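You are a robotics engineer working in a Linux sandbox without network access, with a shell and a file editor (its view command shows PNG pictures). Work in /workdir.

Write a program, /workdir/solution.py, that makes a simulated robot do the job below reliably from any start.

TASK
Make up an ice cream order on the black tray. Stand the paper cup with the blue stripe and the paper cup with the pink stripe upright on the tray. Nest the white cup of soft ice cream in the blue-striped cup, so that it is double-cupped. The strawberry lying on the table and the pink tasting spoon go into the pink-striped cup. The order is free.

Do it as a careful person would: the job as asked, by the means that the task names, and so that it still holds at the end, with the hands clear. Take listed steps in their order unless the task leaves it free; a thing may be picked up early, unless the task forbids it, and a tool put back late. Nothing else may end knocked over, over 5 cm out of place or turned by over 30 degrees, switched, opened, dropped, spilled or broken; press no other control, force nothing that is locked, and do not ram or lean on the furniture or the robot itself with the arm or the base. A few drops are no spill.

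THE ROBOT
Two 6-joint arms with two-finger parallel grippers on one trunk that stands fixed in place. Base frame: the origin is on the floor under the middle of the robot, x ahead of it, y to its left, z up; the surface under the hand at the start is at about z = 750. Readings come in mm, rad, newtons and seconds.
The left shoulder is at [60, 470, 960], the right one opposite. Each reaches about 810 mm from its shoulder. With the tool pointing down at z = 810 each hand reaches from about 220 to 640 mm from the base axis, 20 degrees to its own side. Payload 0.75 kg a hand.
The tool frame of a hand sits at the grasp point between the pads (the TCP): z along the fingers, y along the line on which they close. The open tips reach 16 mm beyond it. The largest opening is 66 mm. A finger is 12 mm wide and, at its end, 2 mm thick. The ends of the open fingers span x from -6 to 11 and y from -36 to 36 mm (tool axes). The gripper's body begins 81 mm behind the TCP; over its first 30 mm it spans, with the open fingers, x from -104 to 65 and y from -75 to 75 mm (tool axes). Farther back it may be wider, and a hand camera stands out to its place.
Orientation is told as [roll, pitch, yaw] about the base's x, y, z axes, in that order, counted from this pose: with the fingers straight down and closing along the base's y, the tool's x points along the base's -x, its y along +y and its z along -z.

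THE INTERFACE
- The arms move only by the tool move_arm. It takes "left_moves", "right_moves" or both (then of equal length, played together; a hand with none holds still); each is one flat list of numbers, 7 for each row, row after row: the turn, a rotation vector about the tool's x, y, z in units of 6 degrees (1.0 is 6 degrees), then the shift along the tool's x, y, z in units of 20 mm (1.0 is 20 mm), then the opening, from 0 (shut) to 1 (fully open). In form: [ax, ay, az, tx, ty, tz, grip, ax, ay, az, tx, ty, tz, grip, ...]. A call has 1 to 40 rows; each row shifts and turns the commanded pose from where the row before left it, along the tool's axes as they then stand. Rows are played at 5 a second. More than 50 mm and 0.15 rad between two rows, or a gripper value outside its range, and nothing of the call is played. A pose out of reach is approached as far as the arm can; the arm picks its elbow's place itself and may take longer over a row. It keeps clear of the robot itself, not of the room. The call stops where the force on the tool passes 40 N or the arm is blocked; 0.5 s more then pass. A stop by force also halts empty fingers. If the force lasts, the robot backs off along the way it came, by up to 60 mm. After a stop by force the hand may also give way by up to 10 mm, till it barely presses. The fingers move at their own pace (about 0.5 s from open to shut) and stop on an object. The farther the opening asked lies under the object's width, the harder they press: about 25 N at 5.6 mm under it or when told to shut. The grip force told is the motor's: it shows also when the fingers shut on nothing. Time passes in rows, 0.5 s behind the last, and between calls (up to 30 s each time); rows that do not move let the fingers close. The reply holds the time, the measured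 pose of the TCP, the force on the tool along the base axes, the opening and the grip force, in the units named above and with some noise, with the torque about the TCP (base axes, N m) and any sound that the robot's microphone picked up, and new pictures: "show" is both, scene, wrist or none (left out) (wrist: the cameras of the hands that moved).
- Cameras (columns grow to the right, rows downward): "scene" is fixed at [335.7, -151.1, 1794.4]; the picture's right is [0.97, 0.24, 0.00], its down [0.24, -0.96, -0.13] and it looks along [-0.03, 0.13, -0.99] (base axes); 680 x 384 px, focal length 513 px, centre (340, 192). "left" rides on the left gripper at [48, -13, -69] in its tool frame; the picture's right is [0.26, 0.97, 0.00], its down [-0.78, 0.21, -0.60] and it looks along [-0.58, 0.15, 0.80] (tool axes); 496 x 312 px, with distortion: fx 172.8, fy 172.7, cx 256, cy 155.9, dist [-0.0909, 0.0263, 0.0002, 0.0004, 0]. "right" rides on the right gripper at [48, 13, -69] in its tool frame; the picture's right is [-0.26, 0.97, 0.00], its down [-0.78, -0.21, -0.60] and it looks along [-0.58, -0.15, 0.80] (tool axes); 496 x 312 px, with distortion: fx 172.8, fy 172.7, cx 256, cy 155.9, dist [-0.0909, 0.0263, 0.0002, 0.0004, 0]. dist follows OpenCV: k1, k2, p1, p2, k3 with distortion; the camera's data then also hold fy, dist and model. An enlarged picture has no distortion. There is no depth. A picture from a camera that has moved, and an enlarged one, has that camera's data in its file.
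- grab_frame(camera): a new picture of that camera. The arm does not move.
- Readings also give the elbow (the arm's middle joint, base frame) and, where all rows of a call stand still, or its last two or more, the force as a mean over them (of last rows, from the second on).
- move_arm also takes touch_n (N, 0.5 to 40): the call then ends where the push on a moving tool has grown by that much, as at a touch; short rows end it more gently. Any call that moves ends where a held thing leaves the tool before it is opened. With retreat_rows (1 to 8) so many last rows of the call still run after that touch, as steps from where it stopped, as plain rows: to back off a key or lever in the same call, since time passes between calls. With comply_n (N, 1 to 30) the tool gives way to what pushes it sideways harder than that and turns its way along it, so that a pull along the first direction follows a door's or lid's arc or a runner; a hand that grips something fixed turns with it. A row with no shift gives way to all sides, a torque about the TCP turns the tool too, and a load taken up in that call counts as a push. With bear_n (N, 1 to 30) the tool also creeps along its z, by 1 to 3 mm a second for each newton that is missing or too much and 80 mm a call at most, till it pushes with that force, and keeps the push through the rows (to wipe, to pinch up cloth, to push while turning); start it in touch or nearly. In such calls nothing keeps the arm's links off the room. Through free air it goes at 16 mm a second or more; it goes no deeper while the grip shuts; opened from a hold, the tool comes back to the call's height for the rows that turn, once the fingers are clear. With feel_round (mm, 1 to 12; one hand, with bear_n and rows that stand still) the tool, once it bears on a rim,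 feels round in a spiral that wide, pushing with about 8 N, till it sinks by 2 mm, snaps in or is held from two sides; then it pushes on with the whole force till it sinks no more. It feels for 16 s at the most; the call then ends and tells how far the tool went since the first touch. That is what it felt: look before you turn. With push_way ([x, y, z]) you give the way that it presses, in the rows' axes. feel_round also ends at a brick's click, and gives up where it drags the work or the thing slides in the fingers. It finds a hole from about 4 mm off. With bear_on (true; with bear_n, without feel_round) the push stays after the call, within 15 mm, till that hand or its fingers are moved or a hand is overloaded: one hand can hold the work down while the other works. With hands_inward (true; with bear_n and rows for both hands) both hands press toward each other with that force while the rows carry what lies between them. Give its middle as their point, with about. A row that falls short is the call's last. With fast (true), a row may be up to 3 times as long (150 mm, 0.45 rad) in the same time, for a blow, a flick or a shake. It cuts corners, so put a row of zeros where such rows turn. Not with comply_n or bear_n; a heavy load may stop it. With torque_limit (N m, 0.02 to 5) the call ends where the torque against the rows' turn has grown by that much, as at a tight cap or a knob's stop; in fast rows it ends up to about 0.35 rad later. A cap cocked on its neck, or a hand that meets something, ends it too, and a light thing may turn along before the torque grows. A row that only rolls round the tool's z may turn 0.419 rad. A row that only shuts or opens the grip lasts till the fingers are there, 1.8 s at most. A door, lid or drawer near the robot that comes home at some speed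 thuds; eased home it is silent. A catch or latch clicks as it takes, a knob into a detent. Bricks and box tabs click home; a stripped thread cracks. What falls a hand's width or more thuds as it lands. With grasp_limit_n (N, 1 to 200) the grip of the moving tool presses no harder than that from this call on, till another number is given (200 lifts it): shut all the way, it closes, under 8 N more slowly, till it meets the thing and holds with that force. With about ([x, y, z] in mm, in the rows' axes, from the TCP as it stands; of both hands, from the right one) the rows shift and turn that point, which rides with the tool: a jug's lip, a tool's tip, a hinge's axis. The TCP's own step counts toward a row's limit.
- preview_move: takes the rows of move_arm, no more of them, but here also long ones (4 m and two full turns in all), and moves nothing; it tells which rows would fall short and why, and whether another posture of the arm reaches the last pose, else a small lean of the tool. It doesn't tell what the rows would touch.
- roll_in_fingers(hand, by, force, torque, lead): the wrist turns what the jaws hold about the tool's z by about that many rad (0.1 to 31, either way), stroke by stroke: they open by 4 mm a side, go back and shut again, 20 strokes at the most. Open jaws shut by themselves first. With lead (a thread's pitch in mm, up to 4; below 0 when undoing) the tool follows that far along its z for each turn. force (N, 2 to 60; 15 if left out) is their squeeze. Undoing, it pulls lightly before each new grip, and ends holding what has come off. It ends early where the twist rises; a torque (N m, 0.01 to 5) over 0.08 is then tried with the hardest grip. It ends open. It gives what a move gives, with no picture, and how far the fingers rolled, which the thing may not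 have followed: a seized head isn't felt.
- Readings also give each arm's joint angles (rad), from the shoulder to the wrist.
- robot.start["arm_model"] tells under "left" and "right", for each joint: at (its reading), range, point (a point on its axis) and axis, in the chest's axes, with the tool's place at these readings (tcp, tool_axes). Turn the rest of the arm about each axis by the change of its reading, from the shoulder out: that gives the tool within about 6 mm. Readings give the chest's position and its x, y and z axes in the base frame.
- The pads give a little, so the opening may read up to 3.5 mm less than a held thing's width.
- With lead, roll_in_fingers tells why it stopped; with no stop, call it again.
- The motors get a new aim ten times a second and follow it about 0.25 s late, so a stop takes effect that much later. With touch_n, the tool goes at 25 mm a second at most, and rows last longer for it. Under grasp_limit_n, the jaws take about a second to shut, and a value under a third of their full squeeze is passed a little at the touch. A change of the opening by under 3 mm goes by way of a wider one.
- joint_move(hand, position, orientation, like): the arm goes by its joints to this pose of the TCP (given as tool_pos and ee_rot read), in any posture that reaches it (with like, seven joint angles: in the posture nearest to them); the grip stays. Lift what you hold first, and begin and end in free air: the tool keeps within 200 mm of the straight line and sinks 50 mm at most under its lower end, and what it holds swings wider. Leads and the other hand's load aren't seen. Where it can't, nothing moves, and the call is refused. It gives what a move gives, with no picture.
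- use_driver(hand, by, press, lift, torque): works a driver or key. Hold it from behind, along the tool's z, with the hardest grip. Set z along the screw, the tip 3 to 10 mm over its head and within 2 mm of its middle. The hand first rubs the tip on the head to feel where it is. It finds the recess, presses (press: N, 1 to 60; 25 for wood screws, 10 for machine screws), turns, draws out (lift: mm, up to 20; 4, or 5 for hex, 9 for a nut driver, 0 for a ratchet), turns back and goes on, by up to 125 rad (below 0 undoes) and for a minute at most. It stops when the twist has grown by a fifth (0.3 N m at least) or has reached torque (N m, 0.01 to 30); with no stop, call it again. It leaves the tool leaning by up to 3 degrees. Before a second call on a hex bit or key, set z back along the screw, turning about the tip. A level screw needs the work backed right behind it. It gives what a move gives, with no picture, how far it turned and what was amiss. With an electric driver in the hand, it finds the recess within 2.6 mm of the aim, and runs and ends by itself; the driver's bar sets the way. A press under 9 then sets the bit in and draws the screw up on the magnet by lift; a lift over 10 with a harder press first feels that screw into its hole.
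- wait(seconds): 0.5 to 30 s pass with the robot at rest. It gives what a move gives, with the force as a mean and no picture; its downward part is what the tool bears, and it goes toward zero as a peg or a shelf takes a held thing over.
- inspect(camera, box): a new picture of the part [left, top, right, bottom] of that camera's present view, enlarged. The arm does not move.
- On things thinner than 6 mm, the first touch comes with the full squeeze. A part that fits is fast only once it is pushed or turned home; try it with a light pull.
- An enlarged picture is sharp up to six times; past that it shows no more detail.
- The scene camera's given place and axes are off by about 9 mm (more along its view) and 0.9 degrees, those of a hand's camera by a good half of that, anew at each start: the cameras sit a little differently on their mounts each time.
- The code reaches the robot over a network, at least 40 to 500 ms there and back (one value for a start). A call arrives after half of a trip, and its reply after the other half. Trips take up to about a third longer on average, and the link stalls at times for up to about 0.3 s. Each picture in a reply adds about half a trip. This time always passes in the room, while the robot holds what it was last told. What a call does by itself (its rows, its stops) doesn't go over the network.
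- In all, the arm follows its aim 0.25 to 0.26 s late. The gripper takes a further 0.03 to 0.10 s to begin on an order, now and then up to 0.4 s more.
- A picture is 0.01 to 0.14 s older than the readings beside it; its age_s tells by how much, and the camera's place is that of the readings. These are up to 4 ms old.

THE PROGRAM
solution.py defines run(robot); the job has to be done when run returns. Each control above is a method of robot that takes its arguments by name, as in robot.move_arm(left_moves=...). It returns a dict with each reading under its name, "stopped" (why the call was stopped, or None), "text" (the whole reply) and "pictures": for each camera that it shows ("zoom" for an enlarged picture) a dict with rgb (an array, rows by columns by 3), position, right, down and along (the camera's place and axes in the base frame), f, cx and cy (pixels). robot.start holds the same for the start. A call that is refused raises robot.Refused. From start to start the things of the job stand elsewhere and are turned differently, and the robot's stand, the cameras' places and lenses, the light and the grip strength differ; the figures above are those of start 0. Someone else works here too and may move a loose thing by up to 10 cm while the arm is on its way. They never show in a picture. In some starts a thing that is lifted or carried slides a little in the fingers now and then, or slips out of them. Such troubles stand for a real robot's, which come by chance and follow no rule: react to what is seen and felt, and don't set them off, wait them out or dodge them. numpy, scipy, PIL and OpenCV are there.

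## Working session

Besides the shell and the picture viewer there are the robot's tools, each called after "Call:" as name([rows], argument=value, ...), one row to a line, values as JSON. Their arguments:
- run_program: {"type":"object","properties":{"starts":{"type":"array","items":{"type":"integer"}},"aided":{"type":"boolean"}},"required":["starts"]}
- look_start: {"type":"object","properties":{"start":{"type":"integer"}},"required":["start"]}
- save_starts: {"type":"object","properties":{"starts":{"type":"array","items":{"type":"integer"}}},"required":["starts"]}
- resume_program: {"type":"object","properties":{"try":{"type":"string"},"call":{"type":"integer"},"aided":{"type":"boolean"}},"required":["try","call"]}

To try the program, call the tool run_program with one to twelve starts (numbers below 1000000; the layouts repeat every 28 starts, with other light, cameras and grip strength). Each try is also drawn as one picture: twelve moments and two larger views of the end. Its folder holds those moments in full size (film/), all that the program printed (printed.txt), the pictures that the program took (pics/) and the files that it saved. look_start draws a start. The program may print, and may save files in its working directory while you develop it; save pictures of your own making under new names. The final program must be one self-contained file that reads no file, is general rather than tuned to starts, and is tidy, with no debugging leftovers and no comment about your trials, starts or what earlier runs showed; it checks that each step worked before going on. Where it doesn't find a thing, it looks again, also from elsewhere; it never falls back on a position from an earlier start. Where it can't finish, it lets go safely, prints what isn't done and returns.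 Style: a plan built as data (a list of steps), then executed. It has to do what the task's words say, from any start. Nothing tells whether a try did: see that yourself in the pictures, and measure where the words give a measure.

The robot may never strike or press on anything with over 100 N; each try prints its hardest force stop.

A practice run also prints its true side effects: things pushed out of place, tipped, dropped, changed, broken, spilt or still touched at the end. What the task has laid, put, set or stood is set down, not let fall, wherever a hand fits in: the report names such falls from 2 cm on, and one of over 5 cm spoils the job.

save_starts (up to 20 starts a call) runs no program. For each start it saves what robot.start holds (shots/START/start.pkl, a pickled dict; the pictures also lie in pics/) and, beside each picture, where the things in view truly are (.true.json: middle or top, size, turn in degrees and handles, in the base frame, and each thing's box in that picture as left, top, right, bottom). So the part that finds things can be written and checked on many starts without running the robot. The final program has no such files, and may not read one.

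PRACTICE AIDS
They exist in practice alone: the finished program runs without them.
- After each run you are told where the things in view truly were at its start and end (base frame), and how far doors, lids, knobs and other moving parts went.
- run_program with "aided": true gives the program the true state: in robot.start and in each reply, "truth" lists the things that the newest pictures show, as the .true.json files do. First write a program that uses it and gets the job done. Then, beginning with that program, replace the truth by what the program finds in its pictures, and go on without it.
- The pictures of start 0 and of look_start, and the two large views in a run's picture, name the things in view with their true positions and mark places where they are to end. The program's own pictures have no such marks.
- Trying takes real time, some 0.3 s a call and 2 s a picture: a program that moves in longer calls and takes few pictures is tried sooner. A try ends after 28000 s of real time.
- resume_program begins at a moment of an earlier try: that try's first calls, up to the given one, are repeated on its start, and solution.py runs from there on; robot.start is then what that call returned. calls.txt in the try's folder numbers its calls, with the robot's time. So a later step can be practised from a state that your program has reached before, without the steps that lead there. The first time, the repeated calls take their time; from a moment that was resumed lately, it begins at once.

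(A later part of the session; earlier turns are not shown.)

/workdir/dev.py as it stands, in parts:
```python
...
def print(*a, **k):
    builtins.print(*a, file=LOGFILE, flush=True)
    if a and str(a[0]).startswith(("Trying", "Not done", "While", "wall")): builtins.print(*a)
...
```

Call:
run_program(starts=[1008,1009,1010,1011,1012,1013,1014,1015,1016,1017,1018,1019])

```text
start 1008: the program ran to its end; ended at 338 s after 162 calls; force stops 0; side effects: none; picture: runs/043_start1008/film.png
truly, at the start (base frame, mm): blue striped paper cup middle [314.0, -99.0, 786.0], turned -132.0 degrees; serving tray middle [547.0, -141.0, 758.0], turned 96.0 degrees; small white ice cream cup middle [282.0, -239.0, 804.0], turned 174.0 degrees; pink striped paper cup middle [261.0, 171.0, 786.0], turned -129.0 degrees; strawberry middle [480.0, 166.0, 765.0], turned -82.0 degrees; tasting spoon middle [321.0, 49.0, 752.0], turned 100.0 degrees; marker pen middle [450.0, -320.0, 759.0], turned -85.0 degrees; data lead plug middle [528.0, -365.0, 753.0], turned -165.0 degrees
truly, at the end (base frame, mm): blue striped paper cup middle [474.0, -116.0, 790.0], turned -135.0 degrees; serving tray middle [547.0, -141.0, 758.0], turned 96.0 degrees; small white ice cream cup middle [474.0, -116.0, 834.0], turned -107.0 degrees; pink striped paper cup middle [582.0, -164.0, 790.0], turned 173.0 degrees; strawberry middle [588.0, -160.0, 778.0], turned 154.0 degrees; tasting spoon middle [560.0, -155.0, 809.0], turned 24.0 degrees; paper cup middle [455.0, 540.0, 786.0], turned -40.0 degrees; sundae bowl middle [240.0, -670.0, 773.0], turned -90.0 degrees; paper cup middle [460.0, 640.0, 786.0], turned -90.0 degrees; green striped paper cup middle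 [565.0, 540.0, 786.0], turned 160.0 degrees; marker pen middle [450.0, -320.0, 759.0], turned -85.0 degrees; kitchen scale tare button middle [414.0, -745.0, 769.0], slid to -0.0 (shut 0.0, open 2.0); data lead plug middle [556.0, -552.0, 753.0], turned -140.0 degrees; kitchen scale middle [500.0, -690.0, 759.0], turned -90.0 degrees; data lead plug middle [528.0, -365.0, 753.0], turned -165.0 degrees; paper cup middle [570.0, 640.0, 786.0], turned 110.0 degrees
truly, parts that move: kitchen scale tare button slides from 0 (shut) to 2 (open) mm: -0 at the start, -0 to -0 on the way, -0 at the end

start 1009: the program ran to its end; ended at 321 s after 168 calls; force stops 0; side effects: none; picture: runs/043_start1009/film.png
truly, at the start (base frame, mm): blue striped paper cup middle [300.0, -61.0, 786.0], turned 7.0 degrees; serving tray middle [594.0, -58.0, 758.0], turned 93.0 degrees; small white ice cream cup middle [351.0, -241.0, 804.0], turned -35.0 degrees; pink striped paper cup middle [416.0, 267.0, 786.0], turned -104.0 degrees; strawberry middle [684.0, 205.0, 765.0], turned 6.0 degrees; tasting spoon middle [411.0, 159.0, 752.0], turned -40.0 degrees; marker pen middle [500.0, -270.0, 759.0], turned -85.0 degrees
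truly, at the end (base frame, mm): blue striped paper cup middle [628.0, -81.0, 790.0], turned -112.0 degrees; serving tray middle [594.0, -58.0, 758.0], turned 93.0 degrees; small white ice cream cup middle [628.0, -81.0, 834.0], turned 56.0 degrees; pink striped paper cup middle [520.0, -33.0, 790.0], turned 108.0 degrees; strawberry middle [519.0, -31.0, 776.0], turned -29.0 degrees; tasting spoon middle [523.0, -57.0, 810.0], turned 46.0 degrees; sundae bowl middle [290.0, -620.0, 773.0], turned -90.0 degrees; paper cup middle [505.0, 590.0, 786.0], turned -40.0 degrees; kitchen scale tare button middle [464.0, -695.0, 769.0], slid to -0.0 (shut 0.0, open 2.0); sundae bowl middle [290.0, -755.0, 773.0], turned -90.0 degrees; paper cup middle [510.0, 690.0, 786.0], turned -90.0 degrees; kitchen scale middle [550.0, -640.0, 759.0], turned -90.0 degrees; marker pen middle [500.0, -270.0, 759.0], turned -85.0 degrees; green striped paper cup middle [615.0, 590.0, 786.0], turned 160.0 degrees; data lead plug middle [606.0, -502.0, 753.0], turned -140.0 degrees; dial middle [480.0, -820.0, 798.0], turned to 0.0 degrees (shut 0.0, open 355.0)
truly, parts that move: dial turns from 0 (shut) to 355 (open) degrees: 0 at the start, 0 to 0 on the way, 0 at the end; kitchen scale tare button slides from 0 (shut) to 2 (open) mm: -0 at the start, -0 to -0 on the way, -0 at the end

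start 1010: the program ran to its end; ended at 341 s after 159 calls; force stops 0; side effects: none; picture: runs/043_start1010/film.png
truly, at the start (base frame, mm): blue striped paper cup middle [277.0, 23.0, 786.0], turned 98.0 degrees; serving tray middle [544.0, 45.0, 758.0], turned 93.0 degrees; small white ice cream cup middle [373.0, -123.0, 804.0], turned 119.0 degrees; pink striped paper cup middle [477.0, 257.0, 786.0], turned -18.0 degrees; strawberry middle [676.0, 197.0, 765.0], turned 136.0 degrees; tasting spoon middle [278.0, 189.0, 752.0], turned 80.0 degrees; marker pen middle [500.0, -170.0, 759.0], turned -85.0 degrees; data lead plug middle [578.0, -215.0, 753.0], turned -165.0 degrees
truly, at the end (base frame, mm): blue striped paper cup middle [473.0, 35.0, 790.0], turned 21.0 degrees; serving tray middle [544.0, 45.0, 758.0], turned 93.0 degrees; small white ice cream cup middle [473.0, 35.0, 832.0], turned 68.0 degrees; pink striped paper cup middle [573.0, 72.0, 790.0], turned -50.0 degrees; strawberry middle [574.0, 68.0, 773.0], turned 73.0 degrees; tasting spoon middle [553.0, 66.0, 808.0], turned 73.0 degrees; sundae bowl middle [290.0, -520.0, 773.0], turned -90.0 degrees; sundae bowl middle [290.0, -655.0, 773.0], turned -90.0 degrees; kitchen scale tare button middle [464.0, -595.0, 769.0], slid to -0.0 (shut 0.0, open 2.0); kitchen scale middle [550.0, -540.0, 759.0], turned -90.0 degrees; dial middle [480.0, -720.0, 798.0], turned to 0.0 degrees (shut 0.0, open 355.0); paper cup middle [505.0, 690.0, 786.0], turned -40.0 degrees; kitchen timer middle [480.0, -720.0, 767.0], turned -90.0 degrees; measuring jug middle [320.0, -860.0, 822.0], turned -70.0 degrees; data lead plug middle [606.0, -402.0, 753.0], turned -140.0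 degrees; tasting spoon middle [621.0, 553.0, 752.0], turned -89.0 degrees
truly, parts that move: kitchen scale tare button slides from 0 (shut) to 2 (open) mm: -0 at the start, -0 to -0 on the way, -0 at the end; dial turns from 0 (shut) to 355 (open) degrees: 0 at the start, 0 to 0 on the way, 0 at the end

start 1011: the program ran to its end; ended at 338 s after 150 calls; force stops 0; side effects: none; picture: runs/043_start1011/film.png
truly, at the start (base frame, mm): blue striped paper cup middle [269.0, -112.0, 786.0], turned 49.0 degrees; serving tray middle [440.0, -80.0, 758.0], turned 0.0 degrees; small white ice cream cup middle [236.0, -359.0, 804.0], turned 33.0 degrees; pink striped paper cup middle [341.0, 196.0, 786.0], turned 147.0 degrees; strawberry middle [579.0, -6.0, 765.0], turned -35.0 degrees; tasting spoon middle [272.0, 35.0, 752.0], turned 117.0 degrees; marker pen middle [450.0, -320.0, 759.0], turned -85.0 degrees; data lead plug middle [528.0, -365.0, 753.0], turned -165.0 degrees
truly, at the end (base frame, mm): blue striped paper cup middle [436.0, -161.0, 790.0], turned 13.0 degrees; serving tray middle [440.0, -80.0, 758.0], turned 0.0 degrees; small white ice cream cup middle [436.0, -161.0, 834.0], turned -14.0 degrees; pink striped paper cup middle [442.0, -3.0, 790.0], turned -51.0 degrees; strawberry middle [444.0, -6.0, 777.0], turned 167.0 degrees; tasting spoon middle [464.0, 9.0, 811.0], turned -166.0 degrees; paper cup middle [455.0, 540.0, 786.0], turned -40.0 degrees; paper cup middle [460.0, 640.0, 786.0], turned -90.0 degrees; sundae bowl middle [240.0, -670.0, 773.0], turned -90.0 degrees; marker pen middle [450.0, -320.0, 759.0], turned -85.0 degrees; green striped paper cup middle [565.0, 540.0, 786.0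], turned 160.0 degrees; data lead plug middle [556.0, -552.0, 753.0], turned -140.0 degrees; data lead plug middle [528.0, -365.0, 753.0], turned -165.0 degrees; kitchen scale tare button middle [414.0, -745.0, 769.0], slid to -0.0 (shut 0.0, open 2.0); paper cup middle [570.0, 640.0, 786.0], turned 110.0 degrees; kitchen scale middle [500.0, -690.0, 759.0], turned -90.0 degrees
truly, parts that move: kitchen scale tare button slides from 0 (shut) to 2 (open) mm: -0 at the start, -0 to -0 on the way, -0 at the end

start 1012: the program ran to its end; ended at 287 s after 160 calls; force stops 0; side effects: none; picture: runs/043_start1012/film.png
truly, at the start (base frame, mm): blue striped paper cup middle [224.0, -154.0, 786.0], turned -30.0 degrees; serving tray middle [440.0, -80.0, 758.0], turned 0.0 degrees; small white ice cream cup middle [237.0, -297.0, 804.0], turned 56.0 degrees; pink striped paper cup middle [399.0, 130.0, 786.0], turned -103.0 degrees; strawberry middle [611.0, 49.0, 765.0], turned 138.0 degrees; tasting spoon middle [245.0, -27.0, 752.0], turned -73.0 degrees; marker pen middle [450.0, -320.0, 759.0], turned -85.0 degrees; data lead plug middle [528.0, -365.0, 753.0], turned -165.0 degrees
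truly, at the end (base frame, mm): blue striped paper cup middle [441.0, -161.0, 790.0], turned -74.0 degrees; serving tray middle [440.0, -80.0, 758.0], turned 0.0 degrees; small white ice cream cup middle [441.0, -161.0, 833.0], turned 24.0 degrees; pink striped paper cup middle [440.0, -6.0, 790.0], turned -112.0 degrees; strawberry middle [445.0, -9.0, 773.0], turned 84.0 degrees; tasting spoon middle [424.0, -15.0, 806.0], turned 80.0 degrees; paper cup middle [455.0, 540.0, 786.0], turned -40.0 degrees; sundae bowl middle [240.0, -670.0, 773.0], turned -90.0 degrees; paper cup middle [460.0, 640.0, 786.0], turned -90.0 degrees; marker pen middle [450.0, -320.0, 759.0], turned -85.0 degrees; green striped paper cup middle [565.0, 540.0, 786.0], turned 160.0 degrees; kitchen scale tare button middle [414.0, -745.0, 769.0], slid to -0.0 (shut 0.0, open 2.0); data lead plug middle [556.0, -552.0, 753.0], turned -140.0 degrees; kitchen scale middle [500.0, -690.0, 759.0], turned -90.0 degrees; data lead plug middle [528.0, -365.0, 753.0], turned -165.0 degrees; paper cup middle [570.0, 640.0, 786.0], turned 110.0 degrees
truly, parts that move: kitchen scale tare button slides from 0 (shut) to 2 (open) mm: -0 at the start, -0 to -0 on the way, -0 at the end

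start 1013: the program ran to its end; ended at 330 s after 165 calls; force stops 0; side effects: none; picture: runs/043_start1013/film.png
truly, at the start (base frame, mm): blue striped paper cup middle [290.0, -112.0, 786.0], turned -124.0 degrees; serving tray middle [497.0, -92.0, 758.0], turned -104.0 degrees; small white ice cream cup middle [351.0, -297.0, 804.0], turned -80.0 degrees; pink striped paper cup middle [420.0, 245.0, 786.0], turned 86.0 degrees; strawberry middle [509.0, 219.0, 765.0], turned -117.0 degrees; tasting spoon middle [321.0, 75.0, 752.0], turned -100.0 degrees; marker pen middle [450.0, -320.0, 759.0], turned -85.0 degrees; data lead plug middle [528.0, -365.0, 753.0], turned -165.0 degrees
truly, at the end (base frame, mm): blue striped paper cup middle [524.0, -129.0, 790.0], turned 149.0 degrees; serving tray middle [497.0, -92.0, 758.0], turned -103.0 degrees; small white ice cream cup middle [524.0, -129.0, 833.0], turned 59.0 degrees; pink striped paper cup middle [428.0, -61.0, 790.0], turned -80.0 degrees; strawberry middle [428.0, -63.0, 773.0], turned 85.0 degrees; tasting spoon middle [423.0, -76.0, 805.0], turned 20.0 degrees; paper cup middle [455.0, 540.0, 786.0], turned -40.0 degrees; sundae bowl middle [240.0, -670.0, 773.0], turned -90.0 degrees; paper cup middle [460.0, 640.0, 786.0], turned -90.0 degrees; marker pen middle [450.0, -320.0, 759.0], turned -85.0 degrees; green striped paper cup middle [565.0, 540.0, 786.0], turned 160.0 degrees; kitchen scale tare button middle [414.0, -745.0, 769.0], slid to -0.0 (shut 0.0, open 2.0); data lead plug middle [556.0, -552.0, 753.0], turned -140.0 degrees; data lead plug middle [528.0, -365.0, 753.0], turned -165.0 degrees; kitchen scale middle [500.0, -690.0, 759.0],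 turned -90.0 degrees; paper cup middle [570.0, 640.0, 786.0], turned 110.0 degrees
truly, parts that move: kitchen scale tare button slides from 0 (shut) to 2 (open) mm: -0 at the start, -0 to -0 on the way, -0 at the end

start 1014: the program ran to its end; ended at 294 s after 156 calls; force stops 0; side effects: none; picture: runs/043_start1014/film.png
truly, at the start (base frame, mm): blue striped paper cup middle [299.0, 8.0, 786.0], turned -23.0 degrees; serving tray middle [490.0, 70.0, 758.0], turned 0.0 degrees; small white ice cream cup middle [368.0, -241.0, 804.0], turned -91.0 degrees; pink striped paper cup middle [411.0, 369.0, 786.0], turned -97.0 degrees; strawberry middle [609.0, 142.0, 765.0], turned -28.0 degrees; tasting spoon middle [275.0, 138.0, 752.0], turned -69.0 degrees; marker pen middle [500.0, -170.0, 759.0], turned -85.0 degrees; data lead plug middle [578.0, -215.0, 753.0], turned -165.0 degrees
truly, at the end (base frame, mm): blue striped paper cup middle [469.0, -5.0, 790.0], turned -64.0 degrees; serving tray middle [490.0, 70.0, 758.0], turned 0.0 degrees; small white ice cream cup middle [469.0, -5.0, 833.0], turned -27.0 degrees; pink striped paper cup middle [491.0, 158.0, 790.0], turned 1.0 degrees; strawberry middle [500.0, 163.0, 776.0], turned -178.0 degrees; tasting spoon middle [496.0, 167.0, 804.0], turned -159.0 degrees; sundae bowl middle [290.0, -520.0, 773.0], turned -90.0 degrees; sundae bowl middle [290.0, -655.0, 773.0], turned -90.0 degrees; kitchen scale tare button middle [464.0, -595.0, 769.0], slid to -0.0 (shut 0.0, open 2.0); dial middle [480.0, -720.0, 798.0], turned to 0.0 degrees (shut 0.0, open 355.0); kitchen scale middle [550.0, -540.0, 759.0], turned -90.0 degrees; kitchen timer middle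 [480.0, -720.0, 767.0], turned -90.0 degrees; measuring jug middle [320.0, -860.0, 822.0], turned -70.0 degrees; lid middle [620.0, -720.0, 829.0], turned -90.0 degrees; tasting spoon middle [621.0, 553.0, 752.0], turned -89.0 degrees; data lead plug middle [606.0, -402.0, 753.0], turned -140.0 degrees
truly, parts that move: kitchen scale tare button slides from 0 (shut) to 2 (open) mm: -0 at the start, -0 to -0 on the way, -0 at the end; dial turns from 0 (shut) to 355 (open) degrees: 0 at the start, 0 to 0 on the way, 0 at the end

start 1015: the program ran to its end; ended at 343 s after 189 calls; force stops 0; side effects: none; picture: runs/043_start1015/film.png
truly, at the start (base frame, mm): blue striped paper cup middle [273.0, -148.0, 786.0], turned -89.0 degrees; serving tray middle [626.0, -100.0, 758.0], turned -90.0 degrees; small white ice cream cup middle [384.0, -116.0, 804.0], turned -75.0 degrees; pink striped paper cup middle [495.0, 199.0, 786.0], turned -133.0 degrees; strawberry middle [663.0, 150.0, 765.0], turned 78.0 degrees; tasting spoon middle [351.0, 2.0, 752.0], turned -84.0 degrees; marker pen middle [550.0, -320.0, 759.0], turned -85.0 degrees
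truly, at the end (base frame, mm): blue striped paper cup middle [554.0, -105.0, 790.0], turned 24.0 degrees; serving tray middle [626.0, -100.0, 758.0], turned -90.0 degrees; small white ice cream cup middle [554.0, -105.0, 832.0], turned -144.0 degrees; pink striped paper cup middle [666.0, -134.0, 790.0], turned 104.0 degrees; strawberry middle [668.0, -134.0, 774.0], turned -99.0 degrees; tasting spoon middle [647.0, -122.0, 809.0], turned -2.0 degrees; sundae bowl middle [340.0, -670.0, 773.0], turned -90.0 degrees; paper cup middle [555.0, 540.0, 786.0], turned -40.0 degrees; paper cup middle [560.0, 640.0, 786.0], turned -90.0 degrees; sundae bowl middle [340.0, -805.0, 773.0], turned -90.0 degrees; marker pen middle [550.0, -320.0, 759.0], turned -85.0 degrees; kitchen scale tare button middle [514.0, -745.0, 769.0], slid to -0.0 (shut 0.0, open 2.0)
truly, parts that move: kitchen scale tare button slides from 0 (shut) to 2 (open) mm: -0 at the start, -0 to -0 on the way, -0 at the end

start 1016: the program ran to its end; ended at 428 s after 221 calls; force stops 0; side effects: none; picture: runs/043_start1016/film.png
truly, at the start (base frame, mm): blue striped paper cup middle [301.0, -52.0, 786.0], turned 112.0 degrees; serving tray middle [553.0, -74.0, 758.0], turned -1.0 degrees; small white ice cream cup middle [295.0, -249.0, 804.0], turned 103.0 degrees; pink striped paper cup middle [433.0, 252.0, 786.0], turned -170.0 degrees; strawberry middle [570.0, 162.0, 765.0], turned -96.0 degrees; tasting spoon middle [305.0, 83.0, 752.0], turned -39.0 degrees; marker pen middle [500.0, -320.0, 759.0], turned -85.0 degrees
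truly, at the end (base frame, mm): blue striped paper cup middle [551.0, -151.0, 790.0], turned 13.0 degrees; serving tray middle [553.0, -74.0, 758.0], turned -1.0 degrees; small white ice cream cup middle [551.0, -151.0, 832.0], turned -164.0 degrees; pink striped paper cup middle [525.0, 1.0, 790.0], turned 150.0 degrees; strawberry middle [527.0, 8.0, 779.0], turned -142.0 degrees; tasting spoon middle [539.0, -5.0, 805.0], turned -154.0 degrees; sundae bowl middle [290.0, -670.0, 773.0], turned -90.0 degrees; paper cup middle [505.0, 540.0, 786.0], turned -40.0 degrees; paper cup middle [510.0, 640.0, 786.0], turned -90.0 degrees; kitchen scale tare button middle [464.0, -745.0, 769.0], slid to -0.0 (shut 0.0, open 2.0); sundae bowl middle [290.0, -805.0, 773.0], turned -90.0 degrees; marker pen middle [500.0, -320.0, 759.0], turned -85.0 degrees; kitchen scale middle [550.0, -690.0, 759.0], turned -90.0 degrees; data lead plug middle [606.0, -552.0, 753.0], turned -140.0 degrees; data lead plug middle [578.0, -365.0, 753.0], turned -165.0 degrees
truly, parts that move: kitchen scale tare button slides from 0 (shut) to 2 (open) mm: -0 at the start, -0 to -0 on the way, -0 at the end
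Trying again: the spoon is no longer where it was.
Trying again: the left arm stopped short: a pose was out of reach.

start 1017: the program ran to its end; ended at 362 s after 189 calls; force stops 0; side effects: none; picture: runs/043_start1017/film.png
truly, at the start (base frame, mm): blue striped paper cup middle [327.0, -87.0, 786.0], turned 104.0 degrees; serving tray middle [637.0, -80.0, 758.0], turned -113.0 degrees; small white ice cream cup middle [307.0, -251.0, 804.0], turned -14.0 degrees; pink striped paper cup middle [521.0, 209.0, 786.0], turned -131.0 degrees; strawberry middle [631.0, 189.0, 765.0], turned -119.0 degrees; tasting spoon middle [297.0, 43.0, 752.0], turned -65.0 degrees
truly, at the end (base frame, mm): blue striped paper cup middle [560.0, -72.0, 790.0], turned 1.0 degrees; serving tray middle [637.0, -80.0, 758.0], turned -113.0 degrees; small white ice cream cup middle [560.0, -72.0, 831.0], turned -65.0 degrees; pink striped paper cup middle [662.0, -112.0, 790.0], turned -151.0 degrees; strawberry middle [662.0, -109.0, 773.0], turned -45.0 degrees; tasting spoon middle [664.0, -129.0, 806.0], turned 152.0 degrees; sundae bowl middle [340.0, -670.0, 773.0], turned -90.0 degrees; paper cup middle [555.0, 540.0, 786.0], turned -40.0 degrees; paper cup middle [560.0, 640.0, 786.0], turned -90.0 degrees; sundae bowl middle [340.0, -805.0, 773.0], turned -90.0 degrees; marker pen middle [550.0, -320.0, 759.0], turned -85.0 degrees

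start 1018: the program ran to its end; ended at 329 s after 172 calls; force stops 0; side effects: none; picture: runs/043_start1018/film.png
truly, at the start (base frame, mm): blue striped paper cup middle [275.0, -132.0, 786.0], turned -161.0 degrees; serving tray middle [547.0, -98.0, 758.0], turned -86.0 degrees; small white ice cream cup middle [361.0, -348.0, 804.0], turned -22.0 degrees; pink striped paper cup middle [409.0, 208.0, 786.0], turned 43.0 degrees; strawberry middle [532.0, 225.0, 765.0], turned -35.0 degrees; tasting spoon middle [308.0, 12.0, 752.0], turned -18.0 degrees; marker pen middle [500.0, -320.0, 759.0], turned -85.0 degrees; data lead plug middle [578.0, -365.0, 753.0], turned -165.0 degrees
truly, at the end (base frame, mm): blue striped paper cup middle [469.0, -79.0, 790.0], turned 119.0 degrees; serving tray middle [547.0, -98.0, 758.0], turned -87.0 degrees; small white ice cream cup middle [469.0, -79.0, 833.0], turned 47.0 degrees; pink striped paper cup middle [578.0, -126.0, 790.0], turned -109.0 degrees; strawberry middle [571.0, -132.0, 776.0], turned 28.0 degrees; tasting spoon middle [573.0, -116.0, 803.0], turned -27.0 degrees; sundae bowl middle [290.0, -670.0, 773.0], turned -90.0 degrees; paper cup middle [505.0, 540.0, 786.0], turned -40.0 degrees; paper cup middle [510.0, 640.0, 786.0], turned -90.0 degrees; marker pen middle [500.0, -320.0, 759.0], turned -85.0 degrees; kitchen scale tare button middle [464.0, -745.0, 769.0], slid to -0.0 (shut 0.0, open 2.0); green striped paper cup middle [615.0, 540.0, 786.0], turned 160.0 degrees; sundae bowl middle [290.0, -805.0, 773.0], turned -90.0 degrees; kitchen scale middle [550.0, -690.0, 759.0], turned -90.0 degrees; data lead plug middle [578.0, -365.0, 753.0], turned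 -165.0 degrees; data lead plug middle [606.0, -552.0, 753.0], turned -140.0 degrees
truly, parts that move: kitchen scale tare button slides from 0 (shut) to 2 (open) mm: -0 at the start, -0 to -0 on the way, -0 at the end

start 1019: the program ran to its end; ended at 418 s after 190 calls; force stops 0; side effects: none; picture: runs/043_start1019/film.png
truly, at the start (base frame, mm): blue striped paper cup middle [266.0, -76.0, 786.0], turned 18.0 degrees; serving tray middle [526.0, -23.0, 758.0], turned 178.0 degrees; small white ice cream cup middle [397.0, -220.0, 804.0], turned -126.0 degrees; pink striped paper cup middle [537.0, 237.0, 786.0], turned -98.0 degrees; strawberry middle [646.0, 112.0, 765.0], turned -6.0 degrees; tasting spoon middle [262.0, 92.0, 752.0], turned 72.0 degrees; marker pen middle [500.0, -270.0, 759.0], turned -85.0 degrees; data lead plug middle [578.0, -315.0, 753.0], turned -165.0 degrees
truly, at the end (base frame, mm): blue striped paper cup middle [536.0, -95.0, 790.0], turned 129.0 degrees; serving tray middle [526.0, -23.0, 758.0], turned 178.0 degrees; small white ice cream cup middle [536.0, -95.0, 832.0], turned 165.0 degrees; pink striped paper cup middle [500.0, 46.0, 790.0], turned -106.0 degrees; strawberry middle [497.0, 43.0, 778.0], turned 14.0 degrees; tasting spoon middle [511.0, 69.0, 810.0], turned -74.0 degrees; sundae bowl middle [290.0, -620.0, 773.0], turned -90.0 degrees; paper cup middle [505.0, 590.0, 786.0], turned -40.0 degrees; kitchen scale tare button middle [464.0, -695.0, 769.0], slid to -0.0 (shut 0.0, open 2.0); paper cup middle [510.0, 690.0, 786.0], turned -90.0 degrees; sundae bowl middle [290.0, -755.0, 773.0], turned -90.0 degrees; kitchen scale middle [550.0, -640.0, 759.0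], turned -90.0 degrees; marker pen middle [500.0, -270.0, 759.0], turned -85.0 degrees; green striped paper cup middle [615.0, 590.0, 786.0], turned 160.0 degrees; data lead plug middle [606.0, -502.0, 753.0], turned -140.0 degrees; data lead plug middle [578.0, -315.0, 753.0], turned -165.0 degrees
truly, parts that move: kitchen scale tare button slides from 0 (shut) to 2 (open) mm: -0 at the start, -0 to -0 on the way, -0 at the end; dial turns from 0 (shut) to 355 (open) degrees: 0 at the start, 0 to 0 on the way, 0 at the end
Trying again: the spoon isn't in the left hand.
```

```bash
cd /workdir; ls runs/043_start1016 runs/043_start1016/film; python3 - <<'P'
import numpy as np,cv2,glob
R={1008:((547,-141,96),(474,-116),(582,-164)),1009:((594,-58,93),(628,-81),(520,-33)),1010:((544,45,93),(473,35),(573,72)),1011:((440,-80,0),(436,-161),(442,-3)),1012:((440,-80,0),(441,-161),(440,-6)),1013:((497,-92,-103),(524,-129),(428,-61)),1014:((490,70,0),(469,-5),(491,158)),1015:((626,-100,-90),(554,-105),(666,-134)),1016:((553,-74,-1),(551,-151),(525,1)),1017:((637,-80,-113),(560,-72),(662,-112)),1018:((547,-98,-87),(469,-79),(578,-126)),1019:((526,-23,178),(536,-95),(500,46))}
for k,(t,b,p) in R.items():
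    a=np.radians(t[2]); M=np.array([[np.cos(a),np.sin(a)],[-np.sin(a),np.cos(a)]])
    print(k,[ (np.array([80,125])-np.abs(M@(np.array(c)-t[:2]))-24).round().min() for c in (b,p)],'apart',round(np.hypot(*np.subtract(b,p))))
print(cv2.imread('runs/043_start1016/film.png').shape)
P
```

```text
runs/043_start1016:
calls.txt
film
film.png
pics
printed.txt
solution.py

runs/043_start1016/film:
00_0s.png
01_26s.png
02_54s.png
03_85s.png
04_112s.png
05_134s.png
06_169s.png
07_216s.png
08_264s.png
09_314s.png
10_369s.png
11_428s.png
1008 [np.float64(24.0), np.float64(29.0)] apart 118
1009 [np.float64(31.0), np.float64(27.0)] apart 118
1010 [np.float64(30.0), np.float64(31.0)] apart 107
1011 [np.float64(20.0), np.float64(24.0)] apart 158
1012 [np.float64(20.0), np.float64(27.0)] apart 155
1013 [np.float64(26.0), np.float64(27.0)] apart 118
1014 [np.float64(26.0), np.float64(13.0)] apart 164
1015 [np.float64(29.0), np.float64(22.0)] apart 116
1016 [np.float64(24.0), np.float64(27.0)] apart 154
1017 [np.float64(27.0), np.float64(36.0)] apart 110
1018 [np.float64(24.0), np.float64(26.0)] apart 119
1019 [np.float64(29.0), np.float64(28.0)] apart 146
(1000, 1280, 3)
```

View /workdir/runs/043_start1016/film.png

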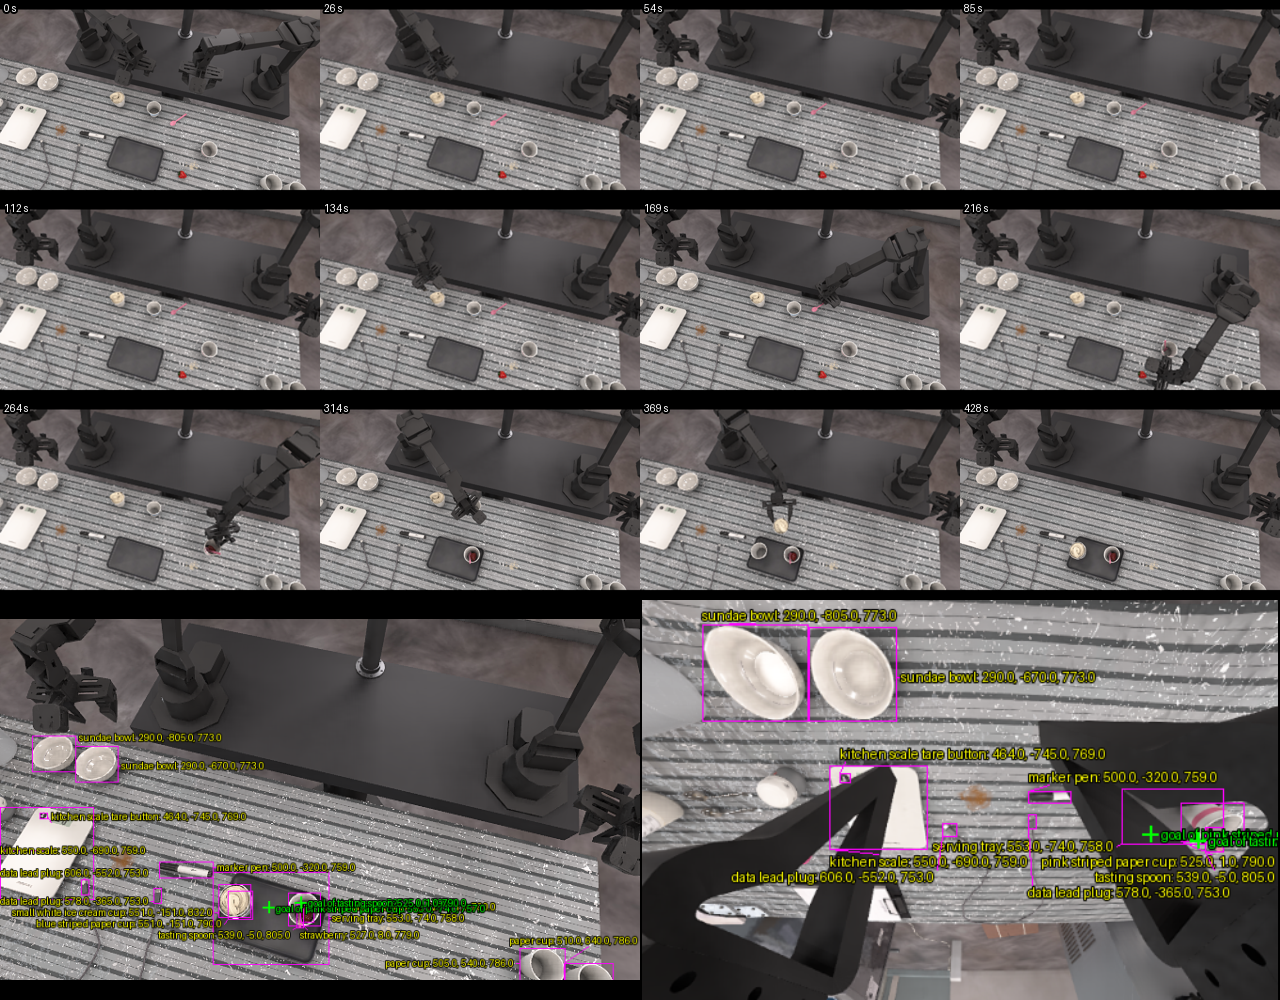

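```bash
cd /workdir && cmp solution.py clean_v6.py && wc -l solution.py && ls runs | tail -15 && sed -n 1,260p solution.py
```

```text
1763 solution.py
040_start252
041_start252
042_start252
043_start1008
043_start1009
043_start1010
043_start1011
043_start1012
043_start1013
043_start1014
043_start1015
043_start1016
043_start1017
043_start1018
043_start1019
import copy
import re
from collections import Counter, namedtuple

import cv2
import numpy as np
from scipy import ndimage
from scipy.optimize import least_squares
from scipy.spatial.transform import Rotation

TABLE = 750.0


def turn(rotvec):
    return Rotation.from_rotvec(np.reshape(rotvec, (-1, 3))).as_matrix().reshape(np.shape(rotvec) + (3,))


class View:
    """A picture with its camera. The columns of `axes` are right, down and along."""

    def __init__(self, picture):
        self.rgb = np.ascontiguousarray(picture["rgb"], np.uint8)
        self.place = np.array(picture["position"], float)
        u, _, vt = np.linalg.svd(np.column_stack([picture[k] for k in ("right", "down", "along")]))
        self.axes = u @ vt
        self.matrix = np.array([[picture["f"], 0, picture["cx"] - 0.5],
                                [0, picture.get("fy", picture["f"]), picture["cy"] - 0.5], [0, 0, 1.0]])
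        self.dist = np.array(picture.get("dist", np.zeros(5)), float)
        self.usable, self.tints = np.ones(self.rgb.shape[:2], np.uint8), None

    def pixels_of_local(self, local):
        depth = np.maximum(local[..., 2], 1e-3)
        x, y = np.clip(local[..., 0] / depth, -3, 3), np.clip(local[..., 1] / depth, -3, 3)
        k1, k2, p1, p2, k3 = self.dist
        r = x * x + y * y
        s = 1 + r * (k1 + r * (k2 + r * k3))
        x, y = x * s + 2 * p1 * x * y + p2 * (r + 2 * x * x), y * s + p1 * (r + 2 * y * y) + 2 * p2 * x * y
        return np.stack([x * self.matrix[0, 0] + self.matrix[0, 2], y * self.matrix[1, 1] + self.matrix[1, 2]], -1)

    def pixels(self, points):
        return self.pixels_of_local((np.asarray(points, float) - self.place) @ self.axes)

    def local_rays(self, pixels):
        flat = cv2.undistortPointsIter(np.asarray(pixels, float).reshape(-1, 1, 2), self.matrix, self.dist, None, None,
                                       (cv2.TERM_CRITERIA_COUNT, 30, 0)).reshape(-1, 2)
        return np.column_stack([flat, np.ones(len(flat))])

    def on_plane(self, pixels, z):
        rays = self.local_rays(pixels) @ self.axes.T
        return self.place + rays * ((z - self.place[2]) / np.minimum(rays[:, 2], -1e-3))[:, None]

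    def sample(self, image, points):
        """The image's values at a 2-D array of points, and which of them it really shows."""
        uv = self.pixels(points).astype(np.float32)
        seen = cv2.remap(self.usable, uv[..., 0], uv[..., 1], cv2.INTER_NEAREST) > 0
        return cv2.remap(image, uv[..., 0], uv[..., 1], cv2.INTER_LINEAR, borderMode=cv2.BORDER_REPLICATE), seen

    def silhouette(self, local):
        """A mask of the pixels that a convex body covers, given its corners in the camera's own axes."""
        mask = np.zeros_like(self.usable)
        local = local[local[:, 2] > 5]
        if len(local):
            cv2.fillConvexPoly(mask, cv2.convexHull(np.round(self.pixels_of_local(local)).astype(np.int32)), 1)
        return mask > 0

    def covered_by(self, points):
        return self.silhouette((points - self.place) @ self.axes)

    def grain(self, points):
        """Millimetres of a level surface that one pixel spans at these points, the longer way."""
        offset = points - self.place
        distance = np.linalg.norm(offset, axis=-1)
        along = np.maximum(offset @ self.axes[:, 2], 1e-3)
        return along / self.matrix[0, 0] * distance / np.maximum(-offset[..., 2], 1e-3)


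def level_grid(low, high, z, step=1.0):
    x, y = np.meshgrid(np.arange(low[0], high[0], step), np.arange(low[1], high[1], step))
    return np.stack([x, y, np.full_like(x, z)], -1)


STRIPE_PITCH = 40.4


def stripe_slip(x):
    """A distance across the cloth's stripes, less the whole stripes in it."""
    return (x + STRIPE_PITCH / 2) % STRIPE_PITCH - STRIPE_PITCH / 2


def brightness(view):
    return np.log(view.rgb.astype(np.float32).mean(2) + 15)


def stripe_marks(view, middle, reach):
    """Pixels on the middle lines of the cloth's dark stripes, which run roughly along y."""
    grid = level_grid(middle - reach, middle + reach, TABLE)
    image, seen = view.sample(brightness(view), grid)
    seen = cv2.erode((seen & (view.grain(grid) < 5)).astype(np.uint8), np.ones((9, 27), np.uint8)) > 0
    image = cv2.blur(cv2.morphologyEx(image, cv2.MORPH_OPEN, np.ones((9, 1), np.uint8)), (1, 7))
    wide_only = cv2.morphologyEx(image, cv2.MORPH_CLOSE, np.ones((1, 5), np.uint8))
    flank = cv2.blur(image, (5, 1))
    left, right = np.roll(flank, 10, 1), np.roll(flank, -10, 1)
    depth = np.minimum(left, right) - wide_only
    ridge = cv2.GaussianBlur(image, (0, 0), 6, sigmaY=0.1) - cv2.GaussianBlur(image, (0, 0), 3, sigmaY=0.1)
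    before, after = np.roll(ridge, 1, 1), np.roll(ridge, -1, 1)
    found = seen & (ridge > before) & (ridge >= after) & (depth > 0.12) & (np.abs(left - right) < depth)
    found &= ridge > 0.7 * cv2.dilate(ridge * seen, np.ones((1, 51), np.uint8))
    rows, cols = np.nonzero(found)
    spacing = np.clip(3 * view.grain(grid[rows, cols]), 3, 12).astype(int)
    rows, cols = rows[rows % spacing == 0], cols[rows % spacing == 0]
    a, b, c = before[rows, cols], ridge[rows, cols], after[rows, cols]
    points = grid[rows, cols]
    points[:, 0] += 0.5 * (a - c) / (a - 2 * b + c)
    return view.pixels(points)


def level_by_stripes(view, middle, reach, turn_doubt, height_doubt):
    """Corrects the view's axes and height so that the cloth's stripes come out parallel and evenly spaced.
    Returns the stripes' x offset, or None (and changes nothing) where too few stripes are seen."""
    marks = stripe_marks(view, middle, reach)
    if len(marks) < 60:
        return None
    rays, next_u, next_v = (view.local_rays(marks + d) @ view.axes.T for d in ((0, 0), (1, 0), (0, 1)))
    height = view.place[2] - TABLE

    def across(rays, rotations, rises):
        turned = rays @ np.swapaxes(rotations, -1, -2)
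        return view.place[0] + turned[..., 0] * (height + rises) / np.maximum(-turned[..., 2], 0.02)

    here = across(rays, np.eye(3), 0)
    per_pixel = np.hypot(across(next_u, np.eye(3), 0) - here, across(next_v, np.eye(3), 0) - here)
    near = np.argsort(per_pixel)[:int(0.6 * len(marks))]
    near = near[::max(1, len(near) // 250)]
    steps = np.linspace(-2, 2, 9)
    guesses = np.stack(np.meshgrid(steps, steps, steps, steps[::2]), -1).reshape(-1, 4)
    doubt = np.array([turn_doubt] * 3 + [height_doubt])
    scaled = guesses * doubt
    waves = np.exp(2j * np.pi / STRIPE_PITCH * across(rays[near], turn(scaled[:, :3]), scaled[:, 3:])).mean(1)

    def misfit(x, chosen):
        off = stripe_slip(across(rays[chosen], turn(x[:3] * turn_doubt), x[3] * height_doubt) - x[4])
        return np.concatenate([off / (0.5 * per_pixel[chosen] + 0.2), 2 * x[:4]])

    best = None
    for k in [len(guesses) // 2, *np.argsort(0.004 * (guesses ** 2).sum(1) - np.abs(waves))[:3]]:
        x = np.append(guesses[k], np.angle(waves[k]) * STRIPE_PITCH / (2 * np.pi))
        for chosen, width in ((near, 2), (slice(None), 2), (slice(None), 1)):
            fit = least_squares(misfit, x, args=(chosen,), loss="cauchy", f_scale=width, max_nfev=25,
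                                bounds=([-3.5] * 4 + [-np.inf], [3.5] * 4 + [np.inf]))
            x = fit.x
        if best is None or fit.cost < best.cost:
            best = fit
    good = np.abs(best.fun[:-4]) < 2
    if good.sum() < 50 or good.mean() < 0.7 or np.abs(best.x[:4]).max() > 3.4:
        return None
    view.axes = turn(best.x[:3] * turn_doubt) @ view.axes
    view.place = view.place + [0, 0, best.x[3] * height_doubt]
    return stripe_slip(best.x[4])


# One finger's outline as the hand camera sees it (tool axes; y counts outward from the jaw's opening).
FINGER_OUTLINE = np.array([[-18.5, 4.5, -31.5], [-2.2, 0.2, 16.4], [7.5, 0.6, 16.4], [12.8, 12.1, -9.5]])


def read_at(image, pixels):
    return ndimage.map_coordinates(image, [pixels[..., 1], pixels[..., 0]], order=1, mode="nearest")


def fit_mount(view, image, place, axes, opening):
    """The hand camera's true place and axes in the tool frame, from the outline of the open fingers in
    `image`. `place` and `axes` are the nominal ones."""
    points, tangents, signs = [], [], []
    for sign in (-1, 1):
        corners = (FINGER_OUTLINE + [0, opening / 2, 0]) * [1, sign, 1]
        for a, b, count, skip in zip(corners, corners[1:], (16, 4, 12), (0.06, 0.25, 0.06)):
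            points += list(a + np.linspace(skip, 1 - skip, count)[:, None] * (b - a))
            tangents += [(b - a) / np.linalg.norm(b - a)] * count
            signs += [[sign]] * count
    points, tangents, signs = np.array(points), np.array(tangents), np.array(signs)

    def outline(place, axes):
        at = view.pixels_of_local((points - place) @ axes)
        way = view.pixels_of_local((points + 0.1 * tangents - place) @ axes) - at
        return at, way[..., ::-1] * [1, -1] * signs / np.linalg.norm(way, axis=-1, keepdims=True)

    image = np.clip(image / np.percentile(image, 80), 0.3, 0.65).astype(np.float32)
    image, soft = (cv2.GaussianBlur(image, (0, 0), blur) for blur in (0.7, 1.6))
    sideways = np.arange(-10, 10.1)
    shifts = np.stack(np.meshgrid(sideways, sideways, np.arange(-24, 28, 2)), -1).reshape(-1, 3) @ axes.T
    at, outward = outline(place + shifts[:, None], axes)
    contrast = read_at(soft, at + 3 * outward) - read_at(soft, at - 3 * outward)
    x = np.append(shifts[contrast.mean(1).argmax()], np.zeros(3))
    for width in (7, 5, 3):
        at, outward = outline(place + x[:3], turn(x[3:] / 150) @ axes)
        steps = np.arange(-width, width + 0.01, 0.25)
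        slope = ndimage.gaussian_filter1d(read_at(image, at[:, None] + steps[:, None] * outward[:, None]), 2, order=1)
        peak = slope.argmax(1)
        clear = (peak > 0) & (peak < len(steps) - 1) & (slope.max(1) > 0.006)
        edge = at + steps[peak][:, None] * outward

        def misfit(x):
            off = ((outline(place + x[:3], turn(x[3:] / 150) @ axes)[0] - edge) * outward).sum(1)
            return np.append(off[clear] / 0.6, x[3:])

        x = least_squares(misfit, x, loss="soft_l1").x
    return place + x[:3], turn(x[3:] / 150) @ axes


SIGN = {"left": -1.0, "right": 1.0}
SHOULDER = {"left": np.array([60.0, 470, 960]), "right": np.array([60.0, -470, 960])}
UPPER_ARM, UPPER_ARM_BEND, FOREARM, HAND = 305.9, 0.1974, 300.0, 200.0
TIP = 16.4
TIPS = np.array([2.6, 0, TIP])
UP = np.array([0, 0, 1.0])
POINTING_DOWN = np.diag([-1.0, 1, -1])


def about_z(angle):
    return turn(np.multiply.outer(angle, [0, 0, 1.0]))


def about_y(angle):
    return turn(np.multiply.outer(angle, [0, 1.0, 0]))


def tool_axes(heading, tilt, spin=0.0):
    """Tool axes with the fingers leaning `tilt` from straight down toward `heading`, spun about themselves."""
    return about_z(heading) @ about_y(-np.asarray(tilt)) @ about_z(spin) @ POINTING_DOWN


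def forward(side, q, lean=np.eye(3)):
    """TCP and tool axes for joint angles (..., 6) of an arm whose foot is tilted by `lean`."""
    q, s = np.asarray(q, float), SIGN[side]
    base = lean @ about_z(s * q[..., 0])
    forearm = base @ about_y(q[..., 1] + q[..., 2])
    axes = forearm @ about_z(s * q[..., 3]) @ about_y(q[..., 4]) @ about_z(s * q[..., 5])
    upper = base @ about_y(q[..., 1] + UPPER_ARM_BEND)
    return SHOULDER[side] + UPPER_ARM * upper[..., 2] + FOREARM * forearm[..., 2] + HAND * axes[..., 2], axes


def inverse(side, tcp, axes, lean=np.eye(3)):
    """Joint angles for tool poses (elbow up, wrist bent forward); NaN where out of reach."""
    s = SIGN[side]
    wrist = (tcp - HAND * axes[..., 2] - SHOULDER[side]) @ lean
    span = np.linalg.norm(wrist, axis=-1)
    near = np.clip(span, 20, UPPER_ARM + FOREARM - 0.01)
    heading = np.arctan2(wrist[..., 1], wrist[..., 0])
    line = np.arccos(wrist[..., 2] / span)
    upper = line - np.arccos((UPPER_ARM ** 2 + near ** 2 - FOREARM ** 2) / (2 * UPPER_ARM * near))
    fore = line + np.arccos((FOREARM ** 2 + near ** 2 - UPPER_ARM ** 2) / (2 * FOREARM * near))
    m = np.swapaxes(lean @ about_z(heading) @ about_y(fore), -1, -2) @ axes
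    q = np.stack([s * heading, upper - UPPER_ARM_BEND, fore - upper + UPPER_ARM_BEND,
                  s * np.arctan2(m[..., 1, 2], m[..., 0, 2]), np.arccos(np.clip(m[..., 2, 2], -1, 1)),
                  s * np.arctan2(m[..., 2, 1], -m[..., 2, 0])], -1)
    return np.where((span == near)[..., None], q, np.nan)


def stretch(q):
    """The distance from shoulder to wrist."""
    return np.sqrt(UPPER_ARM ** 2 + FOREARM ** 2 + 2 * UPPER_ARM * FOREARM * np.cos(q[..., 2] - UPPER_ARM_BEND))
```

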